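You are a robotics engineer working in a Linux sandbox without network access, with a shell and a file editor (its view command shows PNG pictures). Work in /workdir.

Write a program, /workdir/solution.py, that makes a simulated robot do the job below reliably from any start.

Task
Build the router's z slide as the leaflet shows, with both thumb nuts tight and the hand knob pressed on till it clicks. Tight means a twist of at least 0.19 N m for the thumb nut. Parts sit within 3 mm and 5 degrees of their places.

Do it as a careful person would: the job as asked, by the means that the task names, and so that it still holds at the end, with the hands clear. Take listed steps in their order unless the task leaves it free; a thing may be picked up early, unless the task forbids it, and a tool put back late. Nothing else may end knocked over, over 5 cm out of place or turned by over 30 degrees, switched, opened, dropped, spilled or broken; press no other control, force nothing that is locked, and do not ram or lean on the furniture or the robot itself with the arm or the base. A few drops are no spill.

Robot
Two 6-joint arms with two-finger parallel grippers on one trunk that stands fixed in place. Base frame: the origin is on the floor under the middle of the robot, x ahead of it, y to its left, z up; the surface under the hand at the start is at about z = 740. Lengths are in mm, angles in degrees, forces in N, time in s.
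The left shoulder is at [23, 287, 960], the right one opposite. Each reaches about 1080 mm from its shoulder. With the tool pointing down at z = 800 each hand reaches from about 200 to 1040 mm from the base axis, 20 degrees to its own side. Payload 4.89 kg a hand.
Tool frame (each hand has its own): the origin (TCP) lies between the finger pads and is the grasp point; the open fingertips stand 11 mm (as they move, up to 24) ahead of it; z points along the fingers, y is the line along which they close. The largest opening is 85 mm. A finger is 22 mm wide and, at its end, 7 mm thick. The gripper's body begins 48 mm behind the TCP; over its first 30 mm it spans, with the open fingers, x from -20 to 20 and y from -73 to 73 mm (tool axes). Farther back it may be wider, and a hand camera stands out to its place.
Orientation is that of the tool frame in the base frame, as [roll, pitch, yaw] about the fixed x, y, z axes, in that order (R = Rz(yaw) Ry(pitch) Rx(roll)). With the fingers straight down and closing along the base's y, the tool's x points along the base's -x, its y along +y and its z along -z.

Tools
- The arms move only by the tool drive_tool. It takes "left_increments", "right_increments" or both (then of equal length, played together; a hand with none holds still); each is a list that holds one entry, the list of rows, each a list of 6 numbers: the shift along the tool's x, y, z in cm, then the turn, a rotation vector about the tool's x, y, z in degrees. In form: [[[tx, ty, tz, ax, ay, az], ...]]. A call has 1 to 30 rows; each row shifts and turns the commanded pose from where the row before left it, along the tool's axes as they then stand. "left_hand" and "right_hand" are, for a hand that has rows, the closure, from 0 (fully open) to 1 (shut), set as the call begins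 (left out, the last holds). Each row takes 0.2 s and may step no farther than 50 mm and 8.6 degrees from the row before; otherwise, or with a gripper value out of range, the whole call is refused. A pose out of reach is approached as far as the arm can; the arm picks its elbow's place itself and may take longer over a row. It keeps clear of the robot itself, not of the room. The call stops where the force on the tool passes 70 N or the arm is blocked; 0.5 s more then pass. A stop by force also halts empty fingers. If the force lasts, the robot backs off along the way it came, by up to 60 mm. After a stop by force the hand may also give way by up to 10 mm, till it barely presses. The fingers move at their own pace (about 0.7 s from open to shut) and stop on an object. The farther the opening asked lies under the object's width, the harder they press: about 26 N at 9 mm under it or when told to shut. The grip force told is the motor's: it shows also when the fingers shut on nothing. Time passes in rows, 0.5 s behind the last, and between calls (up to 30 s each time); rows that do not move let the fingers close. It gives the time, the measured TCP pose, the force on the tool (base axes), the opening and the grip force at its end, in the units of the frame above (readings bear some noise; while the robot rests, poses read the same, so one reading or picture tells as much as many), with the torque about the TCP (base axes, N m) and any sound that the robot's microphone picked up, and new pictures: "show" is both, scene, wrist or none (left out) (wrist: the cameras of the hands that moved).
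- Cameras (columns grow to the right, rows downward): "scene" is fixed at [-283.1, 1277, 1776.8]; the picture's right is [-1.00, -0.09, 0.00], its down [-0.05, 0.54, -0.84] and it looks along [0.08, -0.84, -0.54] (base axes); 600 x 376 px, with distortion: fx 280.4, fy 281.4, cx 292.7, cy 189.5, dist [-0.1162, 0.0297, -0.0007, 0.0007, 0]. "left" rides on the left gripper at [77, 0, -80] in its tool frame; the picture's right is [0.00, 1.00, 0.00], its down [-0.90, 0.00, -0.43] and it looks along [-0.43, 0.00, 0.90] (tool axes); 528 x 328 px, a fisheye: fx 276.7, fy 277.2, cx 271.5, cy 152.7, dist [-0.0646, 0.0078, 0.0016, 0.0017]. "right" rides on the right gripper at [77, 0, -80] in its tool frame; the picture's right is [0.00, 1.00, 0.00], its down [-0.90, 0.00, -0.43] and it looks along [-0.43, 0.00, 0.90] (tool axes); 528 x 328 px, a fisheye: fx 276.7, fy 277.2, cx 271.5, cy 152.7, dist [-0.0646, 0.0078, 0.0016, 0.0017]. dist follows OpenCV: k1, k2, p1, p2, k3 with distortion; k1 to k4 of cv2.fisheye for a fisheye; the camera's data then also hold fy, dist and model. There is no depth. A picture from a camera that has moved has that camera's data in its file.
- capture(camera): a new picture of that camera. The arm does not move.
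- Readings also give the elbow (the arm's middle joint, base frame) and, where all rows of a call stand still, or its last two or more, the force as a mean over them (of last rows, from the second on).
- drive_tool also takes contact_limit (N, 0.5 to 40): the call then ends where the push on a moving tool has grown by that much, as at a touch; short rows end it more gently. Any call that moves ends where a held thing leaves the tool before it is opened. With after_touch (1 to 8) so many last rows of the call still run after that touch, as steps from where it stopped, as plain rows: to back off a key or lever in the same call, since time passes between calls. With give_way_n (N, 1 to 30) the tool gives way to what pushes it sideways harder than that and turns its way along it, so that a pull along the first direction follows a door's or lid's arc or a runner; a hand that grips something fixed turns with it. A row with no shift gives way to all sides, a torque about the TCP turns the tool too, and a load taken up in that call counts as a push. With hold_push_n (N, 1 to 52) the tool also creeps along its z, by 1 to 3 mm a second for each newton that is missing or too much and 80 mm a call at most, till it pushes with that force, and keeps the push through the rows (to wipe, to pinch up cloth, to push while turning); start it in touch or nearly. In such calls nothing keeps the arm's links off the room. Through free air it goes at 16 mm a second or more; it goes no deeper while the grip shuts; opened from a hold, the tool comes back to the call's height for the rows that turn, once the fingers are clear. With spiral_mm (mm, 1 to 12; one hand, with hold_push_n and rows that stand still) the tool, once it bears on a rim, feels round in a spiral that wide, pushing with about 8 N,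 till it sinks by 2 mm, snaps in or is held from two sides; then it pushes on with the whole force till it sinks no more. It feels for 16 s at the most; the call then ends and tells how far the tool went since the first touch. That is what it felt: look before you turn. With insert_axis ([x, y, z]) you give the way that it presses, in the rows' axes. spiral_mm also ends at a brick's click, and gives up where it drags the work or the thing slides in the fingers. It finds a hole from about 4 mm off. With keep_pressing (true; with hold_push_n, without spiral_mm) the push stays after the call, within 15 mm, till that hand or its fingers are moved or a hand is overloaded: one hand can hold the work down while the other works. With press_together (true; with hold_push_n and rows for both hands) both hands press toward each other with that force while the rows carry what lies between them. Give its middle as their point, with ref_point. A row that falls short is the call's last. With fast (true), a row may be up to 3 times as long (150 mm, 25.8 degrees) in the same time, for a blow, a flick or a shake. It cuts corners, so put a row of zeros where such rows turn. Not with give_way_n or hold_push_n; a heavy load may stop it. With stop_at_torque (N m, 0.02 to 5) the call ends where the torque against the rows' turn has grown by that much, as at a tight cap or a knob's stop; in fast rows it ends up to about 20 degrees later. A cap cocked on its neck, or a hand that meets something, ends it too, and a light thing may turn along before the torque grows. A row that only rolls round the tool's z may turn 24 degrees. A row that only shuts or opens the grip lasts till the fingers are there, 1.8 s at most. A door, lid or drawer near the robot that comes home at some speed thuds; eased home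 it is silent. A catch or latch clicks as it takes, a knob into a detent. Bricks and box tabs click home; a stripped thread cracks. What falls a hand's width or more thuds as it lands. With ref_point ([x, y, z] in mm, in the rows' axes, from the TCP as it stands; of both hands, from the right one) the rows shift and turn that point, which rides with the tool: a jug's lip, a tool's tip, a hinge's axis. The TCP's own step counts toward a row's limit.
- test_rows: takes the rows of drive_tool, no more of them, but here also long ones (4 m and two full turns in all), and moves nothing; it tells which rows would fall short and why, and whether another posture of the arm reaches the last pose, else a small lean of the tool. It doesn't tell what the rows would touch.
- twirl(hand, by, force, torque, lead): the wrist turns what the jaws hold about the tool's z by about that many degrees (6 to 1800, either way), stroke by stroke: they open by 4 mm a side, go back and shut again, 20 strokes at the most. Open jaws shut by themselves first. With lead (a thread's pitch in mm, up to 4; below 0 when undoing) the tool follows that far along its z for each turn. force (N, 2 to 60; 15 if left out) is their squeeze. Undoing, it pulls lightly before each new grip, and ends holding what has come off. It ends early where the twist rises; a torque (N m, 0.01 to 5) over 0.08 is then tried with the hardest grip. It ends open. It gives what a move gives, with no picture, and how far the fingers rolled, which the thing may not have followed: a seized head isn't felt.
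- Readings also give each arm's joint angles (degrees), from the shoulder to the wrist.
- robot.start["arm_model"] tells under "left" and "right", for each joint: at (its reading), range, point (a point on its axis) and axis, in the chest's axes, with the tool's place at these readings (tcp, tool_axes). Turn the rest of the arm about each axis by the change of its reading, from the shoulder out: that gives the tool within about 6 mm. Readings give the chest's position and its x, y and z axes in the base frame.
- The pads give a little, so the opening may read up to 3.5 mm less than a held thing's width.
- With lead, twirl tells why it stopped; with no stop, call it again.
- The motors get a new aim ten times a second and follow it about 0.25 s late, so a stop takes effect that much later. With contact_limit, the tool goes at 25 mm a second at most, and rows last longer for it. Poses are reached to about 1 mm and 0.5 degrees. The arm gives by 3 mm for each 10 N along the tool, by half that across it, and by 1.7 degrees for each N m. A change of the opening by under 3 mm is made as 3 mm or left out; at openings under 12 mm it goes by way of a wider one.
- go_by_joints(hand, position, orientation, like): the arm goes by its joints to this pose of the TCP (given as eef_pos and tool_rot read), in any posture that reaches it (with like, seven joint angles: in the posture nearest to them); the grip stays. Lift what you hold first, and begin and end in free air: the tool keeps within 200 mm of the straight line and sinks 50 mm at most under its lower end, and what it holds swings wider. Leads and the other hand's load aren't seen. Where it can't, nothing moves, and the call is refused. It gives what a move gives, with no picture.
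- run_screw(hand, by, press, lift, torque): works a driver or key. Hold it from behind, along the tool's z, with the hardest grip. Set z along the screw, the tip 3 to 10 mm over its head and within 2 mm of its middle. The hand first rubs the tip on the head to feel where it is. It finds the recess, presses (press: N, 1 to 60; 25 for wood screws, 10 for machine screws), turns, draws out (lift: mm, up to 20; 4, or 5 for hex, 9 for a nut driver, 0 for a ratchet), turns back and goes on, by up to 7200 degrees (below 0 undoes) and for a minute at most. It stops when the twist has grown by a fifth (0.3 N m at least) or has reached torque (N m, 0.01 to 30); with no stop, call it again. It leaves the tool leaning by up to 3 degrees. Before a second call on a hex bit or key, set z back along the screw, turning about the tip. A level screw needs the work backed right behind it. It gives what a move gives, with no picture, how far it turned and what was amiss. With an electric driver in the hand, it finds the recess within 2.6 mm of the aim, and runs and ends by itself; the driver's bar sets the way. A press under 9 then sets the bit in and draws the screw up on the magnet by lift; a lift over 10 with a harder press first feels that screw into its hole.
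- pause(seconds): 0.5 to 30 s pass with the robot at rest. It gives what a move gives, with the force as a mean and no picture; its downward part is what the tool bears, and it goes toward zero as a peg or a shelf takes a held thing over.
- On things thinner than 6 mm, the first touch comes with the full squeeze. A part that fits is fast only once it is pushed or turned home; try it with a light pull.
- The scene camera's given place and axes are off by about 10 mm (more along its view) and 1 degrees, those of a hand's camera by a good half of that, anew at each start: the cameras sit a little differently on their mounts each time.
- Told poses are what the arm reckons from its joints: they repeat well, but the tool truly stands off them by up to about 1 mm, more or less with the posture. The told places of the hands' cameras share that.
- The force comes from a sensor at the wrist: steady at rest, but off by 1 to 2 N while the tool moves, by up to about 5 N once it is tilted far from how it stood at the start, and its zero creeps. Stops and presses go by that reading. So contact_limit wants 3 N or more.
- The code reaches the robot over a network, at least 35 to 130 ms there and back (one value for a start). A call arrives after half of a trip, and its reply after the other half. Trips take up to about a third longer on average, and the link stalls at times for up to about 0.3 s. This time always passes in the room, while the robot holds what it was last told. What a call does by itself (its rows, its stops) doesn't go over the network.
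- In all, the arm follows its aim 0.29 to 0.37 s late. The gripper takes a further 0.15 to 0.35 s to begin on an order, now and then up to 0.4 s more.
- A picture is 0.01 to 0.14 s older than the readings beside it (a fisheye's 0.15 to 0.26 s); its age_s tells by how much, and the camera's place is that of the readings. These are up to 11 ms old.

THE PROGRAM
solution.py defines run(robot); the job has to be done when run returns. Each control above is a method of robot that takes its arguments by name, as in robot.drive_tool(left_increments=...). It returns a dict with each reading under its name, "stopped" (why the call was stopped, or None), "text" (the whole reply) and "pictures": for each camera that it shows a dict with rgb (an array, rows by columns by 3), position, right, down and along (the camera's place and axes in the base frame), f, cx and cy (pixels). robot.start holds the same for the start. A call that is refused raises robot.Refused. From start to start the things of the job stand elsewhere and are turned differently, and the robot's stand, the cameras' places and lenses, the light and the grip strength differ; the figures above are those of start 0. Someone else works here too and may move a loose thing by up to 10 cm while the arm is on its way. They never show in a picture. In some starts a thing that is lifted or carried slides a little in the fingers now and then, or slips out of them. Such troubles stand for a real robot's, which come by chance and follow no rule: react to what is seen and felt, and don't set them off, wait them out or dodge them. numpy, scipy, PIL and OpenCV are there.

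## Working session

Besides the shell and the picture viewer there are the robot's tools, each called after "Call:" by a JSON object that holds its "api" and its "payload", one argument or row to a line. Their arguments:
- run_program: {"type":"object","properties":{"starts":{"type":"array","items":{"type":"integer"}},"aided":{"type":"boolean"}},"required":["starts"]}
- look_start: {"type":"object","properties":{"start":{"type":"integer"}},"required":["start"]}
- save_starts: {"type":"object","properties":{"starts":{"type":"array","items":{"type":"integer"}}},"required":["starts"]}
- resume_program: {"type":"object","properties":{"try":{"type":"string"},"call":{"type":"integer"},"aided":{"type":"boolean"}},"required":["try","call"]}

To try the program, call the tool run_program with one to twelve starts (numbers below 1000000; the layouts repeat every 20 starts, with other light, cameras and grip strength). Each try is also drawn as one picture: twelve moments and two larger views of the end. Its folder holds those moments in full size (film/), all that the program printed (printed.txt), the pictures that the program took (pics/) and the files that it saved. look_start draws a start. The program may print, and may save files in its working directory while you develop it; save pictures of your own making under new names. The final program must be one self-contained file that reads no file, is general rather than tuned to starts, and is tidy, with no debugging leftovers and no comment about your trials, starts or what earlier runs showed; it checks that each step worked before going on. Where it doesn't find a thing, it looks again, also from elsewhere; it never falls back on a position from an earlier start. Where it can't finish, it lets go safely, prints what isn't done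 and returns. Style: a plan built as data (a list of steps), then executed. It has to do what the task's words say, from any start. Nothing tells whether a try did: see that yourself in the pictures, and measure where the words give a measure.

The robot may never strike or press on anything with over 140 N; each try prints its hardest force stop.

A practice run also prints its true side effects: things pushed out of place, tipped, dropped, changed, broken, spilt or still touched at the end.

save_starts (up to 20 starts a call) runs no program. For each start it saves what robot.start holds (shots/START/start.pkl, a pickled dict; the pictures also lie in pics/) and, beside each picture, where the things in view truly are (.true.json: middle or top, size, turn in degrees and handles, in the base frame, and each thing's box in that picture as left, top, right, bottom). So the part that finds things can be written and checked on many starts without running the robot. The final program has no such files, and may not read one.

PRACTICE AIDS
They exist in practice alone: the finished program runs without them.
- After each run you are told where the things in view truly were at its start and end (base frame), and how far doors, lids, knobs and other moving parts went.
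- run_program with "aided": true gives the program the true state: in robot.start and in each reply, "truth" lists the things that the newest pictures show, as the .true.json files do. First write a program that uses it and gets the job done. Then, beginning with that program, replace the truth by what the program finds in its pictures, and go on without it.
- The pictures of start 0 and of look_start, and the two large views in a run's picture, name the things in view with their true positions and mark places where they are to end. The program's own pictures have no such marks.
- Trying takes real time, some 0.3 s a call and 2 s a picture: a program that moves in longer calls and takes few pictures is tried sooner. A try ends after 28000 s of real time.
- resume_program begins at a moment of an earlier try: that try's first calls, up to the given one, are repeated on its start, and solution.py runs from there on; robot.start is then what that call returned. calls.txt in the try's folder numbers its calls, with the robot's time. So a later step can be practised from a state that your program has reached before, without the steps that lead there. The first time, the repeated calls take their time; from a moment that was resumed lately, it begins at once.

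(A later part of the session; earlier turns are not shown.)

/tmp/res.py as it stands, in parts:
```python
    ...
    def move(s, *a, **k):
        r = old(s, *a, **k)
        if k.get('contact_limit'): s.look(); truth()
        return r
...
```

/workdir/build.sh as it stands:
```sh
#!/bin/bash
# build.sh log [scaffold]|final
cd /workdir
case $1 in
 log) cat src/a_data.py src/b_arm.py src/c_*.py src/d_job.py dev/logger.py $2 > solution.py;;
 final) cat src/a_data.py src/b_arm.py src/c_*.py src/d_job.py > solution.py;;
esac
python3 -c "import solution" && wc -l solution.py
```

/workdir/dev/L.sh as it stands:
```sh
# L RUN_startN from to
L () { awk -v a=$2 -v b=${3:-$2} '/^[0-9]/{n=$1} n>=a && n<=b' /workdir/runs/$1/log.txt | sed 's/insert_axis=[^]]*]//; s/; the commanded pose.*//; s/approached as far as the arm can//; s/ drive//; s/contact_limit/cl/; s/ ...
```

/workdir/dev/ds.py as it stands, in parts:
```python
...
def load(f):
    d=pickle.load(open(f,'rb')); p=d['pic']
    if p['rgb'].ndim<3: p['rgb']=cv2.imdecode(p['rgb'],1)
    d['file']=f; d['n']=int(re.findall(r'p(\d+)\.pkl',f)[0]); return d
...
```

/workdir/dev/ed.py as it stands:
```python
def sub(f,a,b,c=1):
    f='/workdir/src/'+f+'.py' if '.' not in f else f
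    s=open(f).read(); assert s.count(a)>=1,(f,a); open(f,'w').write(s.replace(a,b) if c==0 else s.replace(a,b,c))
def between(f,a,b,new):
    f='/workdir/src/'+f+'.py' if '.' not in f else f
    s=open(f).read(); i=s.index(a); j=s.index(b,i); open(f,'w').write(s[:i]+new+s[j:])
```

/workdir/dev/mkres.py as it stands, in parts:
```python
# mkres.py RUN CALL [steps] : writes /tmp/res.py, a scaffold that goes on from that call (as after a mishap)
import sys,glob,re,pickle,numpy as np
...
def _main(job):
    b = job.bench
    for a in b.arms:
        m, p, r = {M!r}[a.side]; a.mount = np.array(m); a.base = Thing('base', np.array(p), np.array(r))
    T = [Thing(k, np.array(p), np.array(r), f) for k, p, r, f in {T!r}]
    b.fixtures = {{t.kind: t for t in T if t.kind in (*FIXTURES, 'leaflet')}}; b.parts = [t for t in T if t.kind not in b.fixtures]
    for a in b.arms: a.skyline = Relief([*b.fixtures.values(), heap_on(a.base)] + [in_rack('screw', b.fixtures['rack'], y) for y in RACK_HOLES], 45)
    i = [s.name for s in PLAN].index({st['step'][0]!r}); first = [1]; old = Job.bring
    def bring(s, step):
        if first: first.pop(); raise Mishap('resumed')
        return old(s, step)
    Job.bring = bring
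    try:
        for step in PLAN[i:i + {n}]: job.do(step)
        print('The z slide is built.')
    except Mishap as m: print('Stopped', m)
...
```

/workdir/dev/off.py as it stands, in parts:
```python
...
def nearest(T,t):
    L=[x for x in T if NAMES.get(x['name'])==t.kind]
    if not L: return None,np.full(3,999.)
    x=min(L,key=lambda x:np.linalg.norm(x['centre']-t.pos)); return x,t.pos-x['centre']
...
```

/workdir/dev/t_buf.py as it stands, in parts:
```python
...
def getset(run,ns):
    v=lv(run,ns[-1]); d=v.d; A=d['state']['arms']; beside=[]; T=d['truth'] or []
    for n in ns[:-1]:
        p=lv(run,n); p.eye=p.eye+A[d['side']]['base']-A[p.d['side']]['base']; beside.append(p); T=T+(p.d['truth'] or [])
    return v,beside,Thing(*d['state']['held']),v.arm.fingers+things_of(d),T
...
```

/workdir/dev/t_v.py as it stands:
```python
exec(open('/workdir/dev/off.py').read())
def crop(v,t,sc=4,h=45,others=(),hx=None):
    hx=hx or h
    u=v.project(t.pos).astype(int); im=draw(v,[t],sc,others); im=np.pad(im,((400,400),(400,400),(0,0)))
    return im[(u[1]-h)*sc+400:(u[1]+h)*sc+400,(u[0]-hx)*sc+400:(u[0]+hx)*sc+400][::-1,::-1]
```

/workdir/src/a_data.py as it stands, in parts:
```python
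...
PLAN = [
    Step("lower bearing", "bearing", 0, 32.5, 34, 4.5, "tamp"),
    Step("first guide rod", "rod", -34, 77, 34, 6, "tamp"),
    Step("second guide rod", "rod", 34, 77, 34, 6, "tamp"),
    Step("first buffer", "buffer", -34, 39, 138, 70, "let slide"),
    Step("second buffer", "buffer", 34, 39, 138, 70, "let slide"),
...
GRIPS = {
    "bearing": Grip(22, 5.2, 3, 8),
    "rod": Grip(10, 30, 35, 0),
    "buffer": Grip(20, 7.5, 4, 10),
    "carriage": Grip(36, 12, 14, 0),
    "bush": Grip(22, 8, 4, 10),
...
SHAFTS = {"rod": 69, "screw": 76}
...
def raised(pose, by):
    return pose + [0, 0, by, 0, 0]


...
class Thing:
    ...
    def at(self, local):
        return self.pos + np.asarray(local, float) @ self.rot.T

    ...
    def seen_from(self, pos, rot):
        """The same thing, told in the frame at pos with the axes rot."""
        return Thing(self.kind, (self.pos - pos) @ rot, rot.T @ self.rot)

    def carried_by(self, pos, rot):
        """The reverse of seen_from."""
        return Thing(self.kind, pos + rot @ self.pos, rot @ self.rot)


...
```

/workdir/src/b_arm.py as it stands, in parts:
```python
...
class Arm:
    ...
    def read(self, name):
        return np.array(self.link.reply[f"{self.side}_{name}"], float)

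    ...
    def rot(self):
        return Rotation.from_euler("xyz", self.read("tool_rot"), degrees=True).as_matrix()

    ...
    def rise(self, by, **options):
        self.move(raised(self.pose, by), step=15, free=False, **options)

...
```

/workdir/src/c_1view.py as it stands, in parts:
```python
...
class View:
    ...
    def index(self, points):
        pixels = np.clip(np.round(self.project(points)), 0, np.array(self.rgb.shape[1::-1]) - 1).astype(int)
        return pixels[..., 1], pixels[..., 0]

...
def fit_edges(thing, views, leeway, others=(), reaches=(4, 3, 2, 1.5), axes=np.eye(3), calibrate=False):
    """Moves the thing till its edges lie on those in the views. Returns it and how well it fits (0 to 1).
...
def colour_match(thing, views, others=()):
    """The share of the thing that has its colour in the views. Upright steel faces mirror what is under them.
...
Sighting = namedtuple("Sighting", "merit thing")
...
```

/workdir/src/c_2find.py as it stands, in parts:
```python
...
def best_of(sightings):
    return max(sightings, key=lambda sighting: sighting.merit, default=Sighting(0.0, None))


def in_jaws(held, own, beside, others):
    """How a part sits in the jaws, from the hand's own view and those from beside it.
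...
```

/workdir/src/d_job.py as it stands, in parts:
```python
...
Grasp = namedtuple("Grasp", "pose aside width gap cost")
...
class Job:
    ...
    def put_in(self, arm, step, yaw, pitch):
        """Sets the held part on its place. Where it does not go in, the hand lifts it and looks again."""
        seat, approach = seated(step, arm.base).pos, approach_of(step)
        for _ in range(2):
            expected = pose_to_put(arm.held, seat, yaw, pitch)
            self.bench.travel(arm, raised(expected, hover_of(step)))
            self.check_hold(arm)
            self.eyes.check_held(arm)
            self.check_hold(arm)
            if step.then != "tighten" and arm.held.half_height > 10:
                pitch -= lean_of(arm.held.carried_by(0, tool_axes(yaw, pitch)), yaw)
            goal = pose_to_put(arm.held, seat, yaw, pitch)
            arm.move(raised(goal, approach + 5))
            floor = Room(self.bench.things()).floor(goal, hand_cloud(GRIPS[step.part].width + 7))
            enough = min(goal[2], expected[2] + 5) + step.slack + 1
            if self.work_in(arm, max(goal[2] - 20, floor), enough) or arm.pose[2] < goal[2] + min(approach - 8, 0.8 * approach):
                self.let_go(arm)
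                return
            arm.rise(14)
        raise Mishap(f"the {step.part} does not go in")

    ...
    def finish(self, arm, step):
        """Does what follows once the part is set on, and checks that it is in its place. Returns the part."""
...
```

```bash
cd /workdir && sed -n '/^def in_jaws/,/^class Eyes/p' src/c_2find.py src/c_1view.py | head -60; sed -n '/^def fit_edges/,/^def /p' src/c_1view.py; ls dev; grep -h "HELD" runs/0[34]*/log.txt | grep -E "rod|screw" | awk '{for(i=1;i<=NF;i++) if($i=="m") print $(i+1), $(i+2)}' | sort -n | head -12 | tr '\n' ';'
```

```text
def in_jaws(held, own, beside, others):
    """How a part sits in the jaws, from the hand's own view and those from beside it.

    Views from much the same side tell only a large slide along their line of sight.
    """
    (tcp, tool), views = own.tool, [own, *beside]
    part = held.carried_by(tcp, tool)
    others = near(part, others)
    ray = (part.pos - own.eye) / np.linalg.norm(part.pos - own.eye)
    across = np.cross(tool[:, 1], ray)
    unmoved, _ = fit_edges(part, [own], [1, 0.3, 0, 0, 0.5, 0], others, (3, 2, 1.5), np.c_[across, np.cross(ray, across), ray])
    sightings, pad = [], np.array([0, 0, 12.0])
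    depths = [z for z in (-4, 0, 4, 9, 15, 22) if z < GRIPS[held.kind].depth]
    for x, z, turn in product((-5, 0, 5), depths, (-8, 0, 8) if held.is_long else (0,)):
        slid = held.seen_from(pad, np.eye(3)).carried_by(pad + [x, 0, z], Rotation.from_euler("y", turn, degrees=True).as_matrix())
        seen, quality = fit_edges(slid.carried_by(tcp, tool), views, [3, 0.4, 3, 0, 5, 0], others, (6, 4, 3, 2, 1.5), tool)
        likelihood = 1 - 0.01 * np.linalg.norm(seen.pos - part.pos)
        sightings.append(Sighting(likelihood * quality * colour_match(seen, views, others), seen))
    merit, seen = best_of(sightings)
    moved = np.linalg.norm(seen.at([0, 0, -seen.half_height]) - unmoved.at([0, 0, -seen.half_height]))
    is_clear = any(moved > 6 or ray @ (part.pos - view.eye) < 0.6 * np.linalg.norm(part.pos - view.eye) for view in beside)
    return (seen if merit > 0.25 and is_clear else unmoved).seen_from(tcp, tool)


def look_pose(target, distance, yaw, slant):
    """The pose of a hand whose camera looks at the target, slanted from the vertical."""
    axes = tool_axes(yaw, slant - 25.5)
    return np.r_[target - axes @ (CAMERA_AT + distance * np.array([-0.43, 0, 0.903])), yaw, slant - 25.5]


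# ---------------------------------------------------------------- looking

# Where the left hand looks (the right one mirrors it): x, y and z from the base; distance, yaw, slant.
TOUR = [(-140, 240, 0, 310, 0, 5), (90, 270, 0, 330, 0, 22), (90, 40, 0, 310, -45, 22), (-110, 0, 0, 300, 0, 10)]
CALIBRATION = [(0, 0, 50, 215, yaw, 22) for yaw in (60, 0, -60)]
ROUND_BASE = [(0, 30, 30, 230, -100, 25), (-20, 30, 30, 230, -20, 35), (30, 20, 30, 250, 0, -12)]
# How a look gives way where it must: farther off, flatter, turned.
DODGES = sorted(product((0, 25, 50, 90, 140), (0, 5, 10, 16, 23, 31, 40, -8, -16), (0, 15, -15, 30, -30, 50, -50, 75, -75, 110, -110)),
                key=lambda dodge: dodge[0] / 4 + abs(dodge[1]) + abs(dodge[2]) / 2)
SEARCH_ORDER = ("screw", "carriage", "bridge", "rod", "knob", "bush", "nut", "bearing", "spacer", "buffer")


class Eyes:
def fit_edges(thing, views, leeway, others=(), reaches=(4, 3, 2, 1.5), axes=np.eye(3), calibrate=False):
    """Moves the thing till its edges lie on those in the views. Returns it and how well it fits (0 to 1).

    leeway tells by how much it may be off: three shifts and three turns in the given axes.
    With calibrate, the mount of the views' camera is fitted along with it.
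    """
    spread = np.r_[leeway, [8, 8, 12, 1, 1, 1] if calibrate else []] + 1e-3
    first = np.r_[np.zeros(6), views[0].arm.mount if calibrate else []]

    def posed(values):
        if calibrate:
            for view in views:
                view.set_mount(values[6:])
        turn = Rotation.from_rotvec(axes @ values[3:6], degrees=True).as_matrix()
        return Thing(thing.kind, thing.pos + axes @ values[:3], turn @ thing.rot)

    def misses(values):
        moved = posed(values)
        return np.concatenate([((view.project(moved.at(points)) - found) * normals).sum(1)
                               for view, points, found, normals, _ in seen])

    values, gleams = first, thing.kind in SHAFTS and not thing.is_standing_shaft
    for reach in reaches:
        moved, seen = posed(values), []
        for view in views:
            points, tangents = visible_edges(moved, view, others)
            if len(points):
                seen.append((view, points, *view.find_edges(moved.at(points), tangents @ moved.rot.T, reach, gleams)))
        if not seen:
            return thing, 0.0
        strength = np.concatenate([entry[4] for entry in seen])
        miss = misses(values)
        slopes = np.array([misses(values + 0.01 * unit) - miss for unit in np.eye(len(values))]).T / 0.01
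        change = np.zeros(len(values))
        for _ in range(6):
            weights = strength / (1 + ((miss + slopes @ change) * 3 / reach) ** 2) ** 2
            change = -np.linalg.solve(slopes.T * weights @ slopes + np.diag(spread ** -2.0),
                                      slopes.T * weights @ miss + values / spread ** 2)
        values = values + change
    quality = (strength * np.exp(-misses(values) ** 2 / 0.8)).sum() / (len(strength) + 5)
    return posed(values), float(quality)


def colour_match(thing, views, others=()):
L.sh
ba.py
bufs.py
col.py
ds.py
e1.py
e2.py
e3.py
e4.py
e5.py
ed.py
edge0.py
g1.py
g2.py
g3.py
g4.py
kin.py
kin2.py
leafv.py
lib0.py
lib1.py
logger.py
m1r.npy
margins.py
mkres.py
mounts.pkl
off.py
pk.py
res_sw.sh
s_drop.py
s_drop2.py
s_hand.py
s_leaf.py
s_off.py
slips.py
stub.py
t1.py
t_aloft.py
t_buf.py
t_cal.py
t_ch.py
t_close.py
t_ex.py
t_fix.py
t_fx2.py
t_hand.py
t_held.py
t_held2.py
t_leaf.py
t_leaf2.py
t_leaf3.py
t_map.py
t_parts.py
t_plate.py
t_surv.py
t_v.py
t_vol.py
track.py
vis0.py
0.10 screw;0.21 screw;0.38 rod;0.42 screw;0.42 screw;0.43 rod;0.45 rod;0.45 rod;0.46 rod;0.47 rod;0.48 screw;0.49 rod;
```

```bash
cd /workdir && python3 -c "
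import cv2,numpy as np,pickle
I=[cv2.imdecode(pickle.load(open(f'runs/049_start156/p{n}.pkl','rb'))['pic']['rgb'],1)[...,::-1] for n in ('386','387')]
cv2.imwrite('v/a.png',np.hstack(I))" || ls runs/049_start156 | head -5; cat dev/t_ch.py; source dev/L.sh; L 049_start156 378 384 | cut -c1-200
```

```text
# helpers: a Job from a logged picture's state
exec(open('/workdir/dev/t_v.py').read()); exec(compile(open('/workdir/src/d_job.py').read(),'d_job','exec'))
def job_at(run,n):
    d=load(f'/workdir/runs/{run}/p{n}.pkl')
    class R: start=d['read']
    j=Job(R); T=things_of(d); b=j.bench
    b.fixtures={t.kind:t for t in T if t.kind in (*FIXTURES,'leaflet')}; b.parts=[t for t in T if t.kind not in b.fixtures]
    for a in b.arms:
        a.base=Thing('base',d['state']['arms'][a.side]['base'],b.fixtures['base'].rot); a.pose=a.home.copy()
        a.skyline=Relief([*b.fixtures.values(),heap_on(a.base)]+[in_rack('screw',b.fixtures['rack'],y) for y in RACK_HOLES],45)
    return j,d
def show(m): return m and f"{m.arm.side} pick {m.grasp.pose.round()} a {m.grasp.aside} w {m.grasp.width} place {m.place.round()} final {m.final} cost {m.cost:.0f}"
378 l d=[0,-0,14] t=936.8 p=[747,214,916] r=[-179,-0,179] f=[0,0,0] w=20.0 g=0.0 
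379 l PIC confirm new take
  ok CONF q 0.63 shift [ 0.2 -0.4 -0. ] screw [747.1 213.8 816. ] T0/0 err [ 2.1 -1.2 -0. ]
380 l d=[-0,-0,8] t=938.1 p=[747,214,908] r=[179,-0,179] f=[0,-0,0] w=20.0 g=0.1 
381 l cl=7 d=[-0,-0,34] t=940.9 p=[747,214,873] r=[179,-0,179] f=[0,0,0] w=20.0 g=0.0 [screw [745,215,816] -90/0] 
382 l hand=1.0 d=[0,0,0] t=942.4 p=[747,214,873] r=[179,-0,179] f=[0,0,0] w=8.0 g=27.9 [screw [745,215,816] -90/0] 
383 l d=[0,0,-40] t=944.1 p=[747,214,914] r=[179,-0,179] f=[-0,-0,-1] w=8.0 g=27.6 [screw [745,215,832] -91/0] 
384 l d=[50,-215,-48] t=950.1 p=[696,-0,961] r=[-180,0,179] f=[0,0,-0] w=8.0 g=27.4 [screw [706,-2,875] -99/10] 
```

View /workdir/v/a.png

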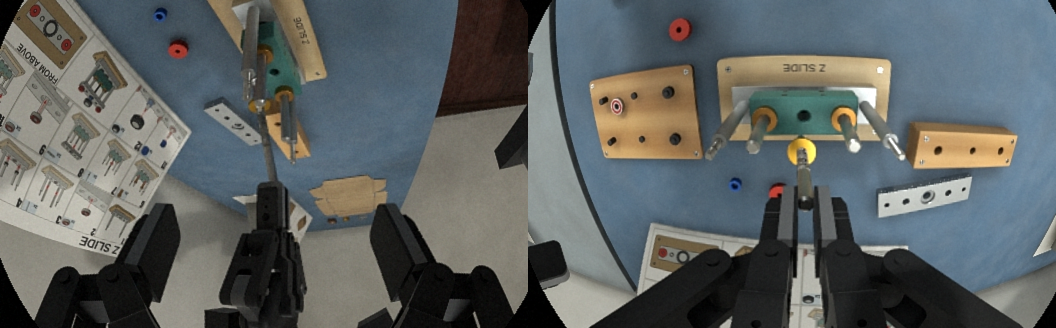

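```bash
cd /workdir && grep -l -E "HELD.* m 0.10 screw" runs/0*/log.txt; grep -h -B3 -A6 -E "HELD.* m 0.10 screw" runs/0*/log.txt | cut -c1-190; cat dev/t_held2.py; cat dev/slips.py | head -30; grep -h "HELD" runs/0[1234]*/log.txt | grep -E "rod|screw" | awk '{gsub(/[\[\]]/," "); i=($1=="ok")?3:2; if ($(i+2)>4 || $(i+2)<-4 || $i>5 || $i<-5) print}' | cut -c1-140
```

```text
runs/034_start99/log.txt
461 r PIC look_at check_held new
462 l PIC check_held new put_in
463 r drive d=[432.9,71.1,-170.0] n=25 -> t=1105.0 p=[419.3,-469.7,1019.1] r=[179.9,0.1,179.9] f=[-0.3,-0.2,-0.5] w=85.1 g=0.0 
  ok HELD [-0. -0. -0.] m 0.10 screw [745.   51.8 903.8] T0/20 err [11.  15.8 -1.2]
464 l drive d=[-16.9,0.1,10.6] n=2 -> t=1109.9 p=[758.5,69.4,941.1] r=[179.8,-58.4,-127.2] f=[0.4,-2.6,0.2] w=8.1 g=32.8 [screw [734,36,885] -102/20] 
465 l drive contact_limit=6.0 d=[-35.4,0.1,21.8] n=29 -> t=1116.4 p=[757.6,69.2,898.2] r=[179.6,-58.5,-127.1] f=[-1.0,-2.7,0.5] w=8.1 g=33.5 [screw [730,35,843] -102/22] 
466 l drive contact_limit=6.0 d=[-2.5,0.0,1.6] n=3 -> t=1117.7 p=[757.9,69.1,895.5] r=[179.6,-58.6,-127.0] f=[-0.9,-2.5,0.6] w=8.1 g=33.3 [screw [730,35,841] -102/23] 
  WORK True calls 2 left -0.6
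467 l drive hand=0.82 d=[0.0,0.0,0.0] n=1 -> t=1119.0 p=[758.0,69.1,895.5] r=[179.6,-58.5,-127.0] f=[0.4,-2.6,0.6] w=14.7 g=0.1 [rod [744,83,817] -166/1] heard: thud
lead screw: no way was found for the hand
exec(open('/workdir/dev/t_buf.py').read().split("if __name__")[0])
ob=best_of; last={}
def best_of(s):
    last['m']=r=ob(s); return r
def stats(kind,show=1.6):
    rows=[]
    for run,ns in sets(kind):
        v,b,h,o,T=getset(run,ns); tool=v.tool[1]; t=h.carried_by(*v.tool)
        if not b: continue
        bp=v.d['state']['arms'][v.d['side']]['base']; off=bp-np.r_[np.round((bp[0]-45)/50)*50+45,np.round(bp[1]/50)*50,bp[2]]
        x,_=nearest(T,t)
        if x is None or np.linalg.norm(x['centre']-t.pos)>30: continue
        true=np.array(x['centre'])+off
        r=in_jaws(h,v,b,o).carried_by(*v.tool); m=last['m']
        r1=(t.pos-v.eye); r2=t.pos-b[0].eye; ang=np.degrees(np.arccos(r1@r2/np.linalg.norm(r1)/np.linalg.norm(r2)))
        E=[((q.pos-true)@tool)[[0,2]] for q in (t,m.thing,r)]
        rows.append(np.r_[ang,m.merit,np.concatenate(E)])
        if abs(E[2][0])>show: print(run[2:].replace('_start','/'),ns[-1],kind,f'ang {ang:.0f} m {m.merit:.2f} prior {E[0].round(1)} free {E[1].round(1)} out {E[2].round(1)} T{r.tilt:.0f}/{x["tilt"]}')
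    R=np.array(rows)
    for name,k in (('same',R[:,0]<55),('opp',R[:,0]>=55)):
        if k.any(): print(f'{kind:8s}',name,k.sum(),f'm {R[k,1].mean():.2f}','mean',R[k,2:].mean(0).round(1),'sd',R[k,2:].std(0).round(1),flush=True)
if __name__=='__main__':
    for kind in sys.argv[1:]: stats(kind)
import re,sys,glob,pickle,numpy as np
for d in sorted(sum((glob.glob('/workdir/runs/'+p+'*') for p in sys.argv[1:]),[])):
    try: L=open(d+'/log.txt').read().split('\n')
    except: continue
    t0=None
    for i,l in enumerate(L):
        m=re.match(r'(\d+) . drive .*t=([\d.]+) p=(\[.*?\])',l)
        if l.startswith('STEP'): step=l[5:]
        if not m: continue
        if re.search(r'drive hand=(1.0|0.81) d=\[0.0,0.0,0.0',l): t0,p0=float(m[2]),np.array(eval(m[3]))
        if 'left the tool' in l:
            p=np.array(eval(m[3])); w=re.search(r'w=(\S+)',l)[1]
            nxt=next((x for x in L[i+1:i+140] if re.search(r'EXAM 0.[3-9]|SEAT 0.[4-9]',x)),'')
            print(d[-11:].replace('_start','/').lstrip('s/'),m[1],step,f'dt {float(m[2])-t0:.0f} gone {np.linalg.norm((p-p0)[:2]):.0f} at {p.round().astype(int).tolist()} w {w} ->',re.sub(r'\.\d(?=[ \]])','',' '.join(nxt.split()[1:]).split('err')[0]))
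  HELD rod  0.4 0.2 0.3  0 
  HELD rod  0.3 0.  0.2  0 
  HELD screw  0.2 0.5 0.1  0 
  HELD rod   0.2  0.1 -0.4  0 
  HELD rod  -0.1 -0.2 -0.3  0 
  HELD screw  -0.4  0.2 -0.1  0 
  HELD rod  -0.1 -0.2  0.   0 
  HELD rod  -0.1  0.   0.7  0 
  HELD rod  -0.4  0.1 -0.3  0 
  HELD rod  -0.   0.4 -0.2  0 
  HELD screw  0.  0.4 0.2  0 
  HELD rod   0.8 -0.   0.2  0 
  HELD rod  0.5 0.5 0.3  0 
  HELD rod  -0.7 -0.1  0.4  0 
  HELD rod  -0.3 -0.3  0.2  0 
  HELD screw  -0.5  0.2 -0.5  0 
  HELD rod  -0.9 -1.   0.3  0 
  HELD rod  -0.8 -0.4  0.5  0 
  HELD screw  -0.3 -0.  -0.2  0 
  HELD rod  -1.3  0.1 -0.   0 
  HELD rod  -0.2  0.1  0.3  0 
  HELD screw  -0.2 -0.9 -0.1  0 
  HELD  -7.6 -0.4  8.6  rod  692.8 -42.2 839.9  T2/0 err   -0.2  -7.2 -10.1 
  HELD  -8.2 -0.1  8.6  screw  701.6   1.  885.7  T1/8 err  -0.4 -0.   5.7 
  HELD  -7.4 -0.1  0.7  rod  743.4 -41.5 848.   T0/0 err   0.4 -6.5 -2.  
  HELD  1.1 0.8 9.9  m 0.47 rod  696.1  68.7 838.7  T0/0 err    1.1   1.7 -11.3 
  HELD  -0.6  0.4 10.2  m 0.50 rod  697.1 135.4 839.6  T0/0 err    1.1  -0.6 -11.4 
  HELD  -0.5 -0.4 17.2  m 0.56 rod  794.3 -36.4 831.8  T1/0 err   -0.7  -1.4 -16.2 
  HELD  -1.  -0.6 17.3  m 0.54 rod  844.  131.  831.7  T0/0 err    0.   -1.  -16.3 
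  HELD  -0.1  0.1  8.7  m 0.55 rod  844.1 132.1 839.6  T3/0 err  -0.9 -1.9 -2.4 
  HELD  -4.9  0.1 24.2  m 0.53 rod  846.4 136.3 824.9  T6/0 err    1.4   3.3 -17.1 
  HELD  -4.  -1.2 18.1  m 0.40 screw  748.8  -3.1 886.9  T4/4 err  -1.2 -1.1 -1.1 
  HELD   3.9 -0.1  5.9  m 0.58 rod  843.8 141.5 858.7  T8/172 err  -0.2 -0.5 -0.3 
  HELD   1.3 -0.1  5.   m 0.49 rod  793.7  35.3 854.9  T0/0 err  -0.3  1.3 -5.1 
```

```bash
cd /workdir && PYTHONPATH=dev python3 - <<'E'
from ed import *
s=open('src/c_2find.py').read()
a=s.index("    sightings, pad = [], np.array([0, 0, 12.0])"); b=s.index("    moved = np.linalg.norm(seen.at([0, 0, -seen.half_height])")
s=s[:a]+'''
    def slid_by(shift, turn):
        pad = np.array([0, 0, 12.0])
        slid = held.seen_from(pad - shift, np.eye(3)).carried_by(pad, Rotation.from_euler("y", turn, degrees=True).as_matrix())
        seen, quality = fit_edges(slid.carried_by(tcp, tool), views, [3, 0.4, 3, 0, 5, 0], others, (6, 4, 3, 2, 1.5), tool)
        return Sighting((1 - 0.01 * np.linalg.norm(seen.pos - part.pos)) * quality * colour_match(seen, views, others), seen)

    shifts = [(x, 0, z) for x, z in product((-5, 0, 5), (-4, 0, 4, 9, 15, 22)) if z < GRIPS[held.kind].depth]
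    sightings = [slid_by(shift, turn) for shift, turn in product(shifts, (-8, 0, 8) if held.is_long else (0,))]
    if held.kind in SHAFTS and best_of(sightings).merit < 0.35:
        sightings += [slid_by(-down * tool[2], turn) for down, turn in product(range(0, 36, 5), range(-24, 25, 4))]
    merit, seen = best_of(sightings)
'''+s[b:]
open('src/c_2find.py','w').write(s)
E
cat dev/t_buf.py | head -24; cat > /tmp/t7.py <<'E'
exec(open('/workdir/dev/t_held2.py').read().split("if __name__")[0])
import time
for run,ns in (('049_start156',(386,387)),('034_start99',(461,462))):
    v,b,h,o,T=getset(run,ns); t=h.carried_by(*v.tool); x,_=nearest(T,t); t0=time.time()
    r=in_jaws(h,v,b,o).carried_by(*v.tool); print(run,last['m'].merit,r.pos,r.tilt,r.rot[:,2],x['centre'],x['tilt'],x['yaw'],time.time()-t0)
E
cd dev; OMP_NUM_THREADS=1 python3 /tmp/t7.py
```

```text
exec(open('/workdir/dev/t_v.py').read())
import glob,os
def sets(kind,pat=('02[012]*','019*')):
    fn=f'/tmp/held_{kind}.pkl'
    R=[os.path.basename(r) for p in pat for r in sorted(glob.glob('/workdir/runs/'+p))]
    out=[]
    for run in R:
        if not os.path.exists(f'/workdir/runs/{run}/log.txt'): continue
        prev=None; lines=open(f'/workdir/runs/{run}/log.txt').read().split('\n'); ns=[]
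        for l in lines:
            m=re.match(r'(\d+) . PIC (.*)',l)
            if m: ns=ns+[int(m[1])] if 'check_held' in m[2] else []
            if 'HELD' in l and ns:
                if f' {kind} [' in l: out.append((run,ns))
                ns=[]
    return out
def getset(run,ns):
    v=lv(run,ns[-1]); d=v.d; A=d['state']['arms']; beside=[]; T=d['truth'] or []
    for n in ns[:-1]:
        p=lv(run,n); p.eye=p.eye+A[d['side']]['base']-A[p.d['side']]['base']; beside.append(p); T=T+(p.d['truth'] or [])
    return v,beside,Thing(*d['state']['held']),v.arm.fingers+things_of(d),T
if __name__=='__main__':
    S=sets('buffer'); print(len(S)); ims=[]
    for run,ns in [s for s in S if (s[0][2:],s[1][-1]) in (('2_start33',190),('2_start34',168),('2_start26',201),('2_start27',170),('1_start5',168),('2_start35',336))]:Traceback (most recent call last):
  File "/tmp/t7.py", line 1, in <module>
    exec(open('/workdir/dev/t_held2.py').read().split("if __name__")[0])
    ~~~~^^^^^^^^^^^^^^^^^^^^^^^^^^^^^^^^^^^^^^^^^^^^^^^^^^^^^^^^^^^^^^^^
  File "<string>", line 1
    exec(open('/workdir/dev/t_buf.py').read().split("
                                                    ^
SyntaxError: unterminated string literal (detected at line 1)
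```

```bash
cd /workdir/dev; sed -i "1s/.*/exec(open('\/workdir\/dev\/t_held2.py').read().rsplit('if __name__',1)[0])/" /tmp/t7.py; OMP_NUM_THREADS=1 python3 /tmp/t7.py
```

```text
049_start156 0.25437819370389786 [709.01  -1.06 872.74] 10.312693171176722 [-0.18  0.    0.98] [706.0, -2.0, 875.0] 10 -99.0 14.031904697418213
034_start99 0.3281017701939224 [733.73  37.45 905.23] 19.32951475079207 [0.2  0.26 0.94] [734.0, 36.0, 905.0] 20 -102.0 14.385159730911255
```

```bash
cd /workdir && PYTHONPATH=dev python3 - <<'E'
from ed import *
sub('c_2find','''        return Sighting((1 - 0.01 * np.linalg.norm(seen.pos - part.pos)) * quality * colour_match(seen, views, others), seen)
''','''        likelihood = max(1 - 0.01 * np.linalg.norm(seen.pos - part.pos), 0.8)
        return Sighting(likelihood * quality * colour_match(seen, views, others), seen)
''')
sub('d_job','''            arm.move(raised(goal, approach + 5))
''','''            if goal[2] + approach > arm.pose[2] - 5:
                arm.rise(goal[2] + approach + 10 - arm.pose[2])
            arm.move(raised(goal, approach + 5))
''')
E
cd dev;  OMP_NUM_THREADS=1 python3 /tmp/t7.py; cd ..; cat dev/s_hand.py | head -30; python3 dev/mkres.py 049_start156 387 1; python3 - <<'E'
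import pickle,numpy as np
d=pickle.load(open('/workdir/runs/049_start156/p387.pkl','rb')); k,p,r=d['state']['held']
s=open('/tmp/res.py').read(); a=s.index("    i = [s.name")
s=s[:a]+f'''    arm = b.arms[0]; arm.held = Thing('screw', np.array({p.tolist()}), np.array({r.tolist()})); step = PLAN[8]
    job.grasp = Grasp(np.array([747, 214, 873, 0, 0.]), 0, 8, 20, 0)
    job.put_in(arm, step, 0, 0); b.parts.append(job.finish(arm, step)); print('done')
'''
open('/tmp/res.py','w').write(s)
E
./build.sh log /tmp/res.py
```

```text
049_start156 0.3090147530483333 [709.01  -1.06 872.74] 10.312693171176722 [-0.18  0.    0.98] [706.0, -2.0, 875.0] 10 -99.0 13.268100261688232
034_start99 0.3281017701939224 [733.73  37.45 905.23] 19.32951475079207 [0.2  0.26 0.94] [734.0, 36.0, 905.0] 20 -102.0 14.112433910369873


def _main(job):
    b = job.bench; L, R = b.arms
    job.eyes.get_bearings(job.robot.start["pictures"])
    b.park(L)
    p = R.base.pos
    b.go(R, np.array([p[0] - 55, p[1], 830, 90, 0.]), 0)
    R.set_opening(0)
    for depth in (3, 5, 8, 11, 15, 20):
        R.move(np.array([p[0] - 48, p[1], 774 + 23.7 - depth, 90, 0.]), step=8)
        R.move(np.array([p[0] - 22, p[1], 774 + 23.7 - depth, 90, 0.]), step=1, free=False, contact_limit=4)
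        print('DEPTH', depth, round(p[0] - 20 - R.pos[0], 1), R.pos[2] - 774)
    R.move(np.array([p[0] - 48, p[1], 830, 90, 0.]), step=8)
lead screw
2130 solution.py
```

Call:
{"api": "resume_program", "payload": {
  "try": "049_start156",
  "call": 384,
  "aided": true
}}

```text
start 156: the program ran to its end; ended at 1015 s after 24 calls; force stops 0; side effects: none; picture: runs/050_start156/film.png
truly, at the start (base frame, mm): ball bearing middle [737.0, -205.0, 754.0], turned -75.0 degrees; guide rod middle [745.0, 270.0, 809.0], turned -90.0 degrees; rubber buffer middle [463.0, -142.0, 745.0], turned 12.0 degrees; flanged bush middle [528.0, -145.0, 757.0], turned 173.0 degrees; ball bearing middle [697.0, -162.0, 755.0], turned -91.0 degrees; guide rod middle [745.0, 160.0, 809.0], turned -90.0 degrees; rubber buffer middle [808.0, -133.0, 745.0], turned 134.0 degrees; flanged bush middle [572.0, -194.0, 757.0], turned -58.0 degrees; carriage middle [560.0, -12.0, 754.0], turned -102.0 degrees; lead screw middle [745.0, 215.0, 816.0], turned -90.0 degrees; top bridge middle [826.0, 173.0, 747.0], turned 99.0 degrees; spacer middle [807.0, -89.0, 745.0], turned -46.0 degrees; thumb nut middle [816.0, -31.0, 748.0], turned -133.0 degrees; thumb nut middle [607.0, -138.0, 748.0], turned 175.0 degrees; hand knob middle [522.0, -235.0, 750.0], turned 179.0 degrees
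truly, at the end (base frame, mm): guide rod middle [695.0, 33.0, 817.0], turned -153.0 degrees; flanged bush middle [695.0, -35.0, 803.0], turned -104.0 degrees; ball bearing middle [691.0, -246.0, 752.0], turned -125.0 degrees; guide rod middle [695.0, -35.0, 817.0], turned 157.0 degrees; flanged bush middle [695.0, 33.0, 803.0], turned -147.0 degrees; carriage middle [695.0, -1.0, 798.0], turned -89.0 degrees; lead screw middle [695.0, -1.0, 837.0], turned -101.0 degrees; top bridge middle [826.0, 173.0, 747.0], turned 99.0 degrees; spacer middle [807.0, -89.0, 745.0], turned -46.0 degrees; thumb nut middle [816.0, -31.0, 748.0], turned -133.0 degrees; thumb nut middle [607.0, -138.0, 748.0], turned 175.0 degrees; hand knob middle [522.0, -235.0, 750.0], turned 179.0 degrees; slide leaflet middle [1004.0, -49.0, 873.0], turned -95.0 degrees
truly, parts that move: flat box right lid wing turns from 90 (shut) to 0 (open) degrees: 0 at the start, 0 to 0 on the way, 0 at the end; flat box lid flap turns from 90 (shut) to 0 (open) degrees: 0 at the start, 0 to 0 on the way, 0 at the end
```

```bash
cd /workdir && source dev/L.sh; L 050_start156 1 40 | cut -c1-200
```

```text
1 l d=[-0,0,-83] t=952.5 p=[696,-1,1045] r=[180,-0,179] f=[0,0,-1] w=8.0 g=28.1 [screw [706,-2,959] -99/10] 
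2 l d=[-0,-0,0] t=953.6 p=[696,-1,1045] r=[180,-0,179] f=[0,0,-1] w=8.0 g=27.6 [screw [706,-2,959] -99/10] 
3 l d=[-0,-0,82] t=956.0 p=[696,-1,962] r=[180,-0,179] f=[0,0,0] w=8.0 g=27.8 [screw [706,-2,876] -99/10] 
4 r hand=0.0 d=[-343,162,145] t=961.0 p=[657,-109,999] r=[179,38,-110] f=[-1,-0,-0] w=84.8 g=0.0 
5 r PIC look_at check_held new
6 l PIC check_held new put_in
7 r d=[347,-137,-158] t=966.0 p=[419,-470,1020] r=[180,-0,179] f=[0,-0,-0] w=84.8 g=0.1 
  HELD [-12.8  -0.4  30] m 0.29 screw [709.   -2.1 874. ] T10/10 err [ 3.  -0.1 -2. ]
8 l d=[-0,-0,-16] t=980.8 p=[696,-1,979] r=[180,-0,179] f=[0,0,-0] w=8.0 g=27.5 [screw [706,-2,893] -100/10] 
9 l d=[-3,0,4] t=982.1 p=[699,-1,974] r=[180,-10,-179] f=[-0,0,-0] w=8.0 g=27.8 [screw [694,-2,887] -99/1] 
10 l cl=6.0 d=[-7,0,41] t=988.7 p=[700,-1,931] r=[180,-10,-179] f=[-0,0,0] w=8.0 g=28.1 [screw [695,-1,844] -99/0] 
11 l cl=6.0 d=[-0,0,2] t=990.1 p=[700,-1,928] r=[179,-10,-179] f=[-0,0,0] w=8.0 g=27.8 [screw [695,-1,841] -99/0] 
  WORK True calls 2 left 26.0
12 l hand=0.82 d=[0,0,0] t=991.4 p=[700,-1,928] r=[180,-10,-179] f=[-0,0,0] w=14.8 g=0.1 
13 l d=[2,0,-15] t=992.9 p=[700,-1,943] r=[180,-10,-179] f=[0,0,-0] w=14.8 g=0.0 
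14 l hand=0.82 d=[3,-1,-17] t=995.9 p=[696,-1,961] r=[179,0,135] f=[0,-0,0] w=15.2 g=0.1 
15 l cl=6.0 d=[-0,-0,67] t=1000.2 p=[697,-1,894] r=[179,0,135] f=[0,0,0] w=14.8 g=0.1 [screw [695,-1,837] -101/0] 
16 l d=[0,0,-43] t=1001.8 p=[696,-1,937] r=[-180,-0,135] f=[0,0,-0] w=15.2 g=0.1 
17 l hand=1.0 d=[-0,-0,0] t=1003.5 p=[696,-1,937] r=[-180,-0,135] f=[0,0,0] w=0.0 g=22.4 
18 l hand=1.0 d=[0,0,0] t=1004.6 p=[696,-1,937] r=[-180,-0,135] f=[0,0,0] w=0.0 g=22.2 
19 l cl=6 d=[0,-0,14] t=1007.8 p=[696,-1,929] r=[-180,-0,135] f=[0,0,1] w=0.0 g=21.8 row 13 (left hand): TOUCH
20 l d=[0,0,-10] t=1009.0 p=[696,-1,939] r=[-180,-0,135] f=[0,0,0] w=0.0 g=22.0 
  ok PRESS screw 0.8
21 l d=[0,0,-4] t=1010.3 p=[696,-1,943] r=[-180,-0,135] f=[0,0,0] w=0.0 g=22.3 
22 l hand=0.0 d=[36,-22,7] t=1014.0 p=[657,-15,929] r=[-179,19,-159] f=[1,0,1] w=85.2 g=0.1 
23 l d=[0,-0,1] t=1015.2 p=[657,-15,928] r=[-179,19,-159] f=[1,0,1] w=85.2 g=0.0 
24 l PIC look_at over_seat new
  ok SEAT 0.77 dz -0.3 screw [697.4  -1.9 836] T0/0 err [ 2.4 -0.9 -0]
done
```

```bash
cd /workdir && ./build.sh log
```

```text
2118 solution.py
```

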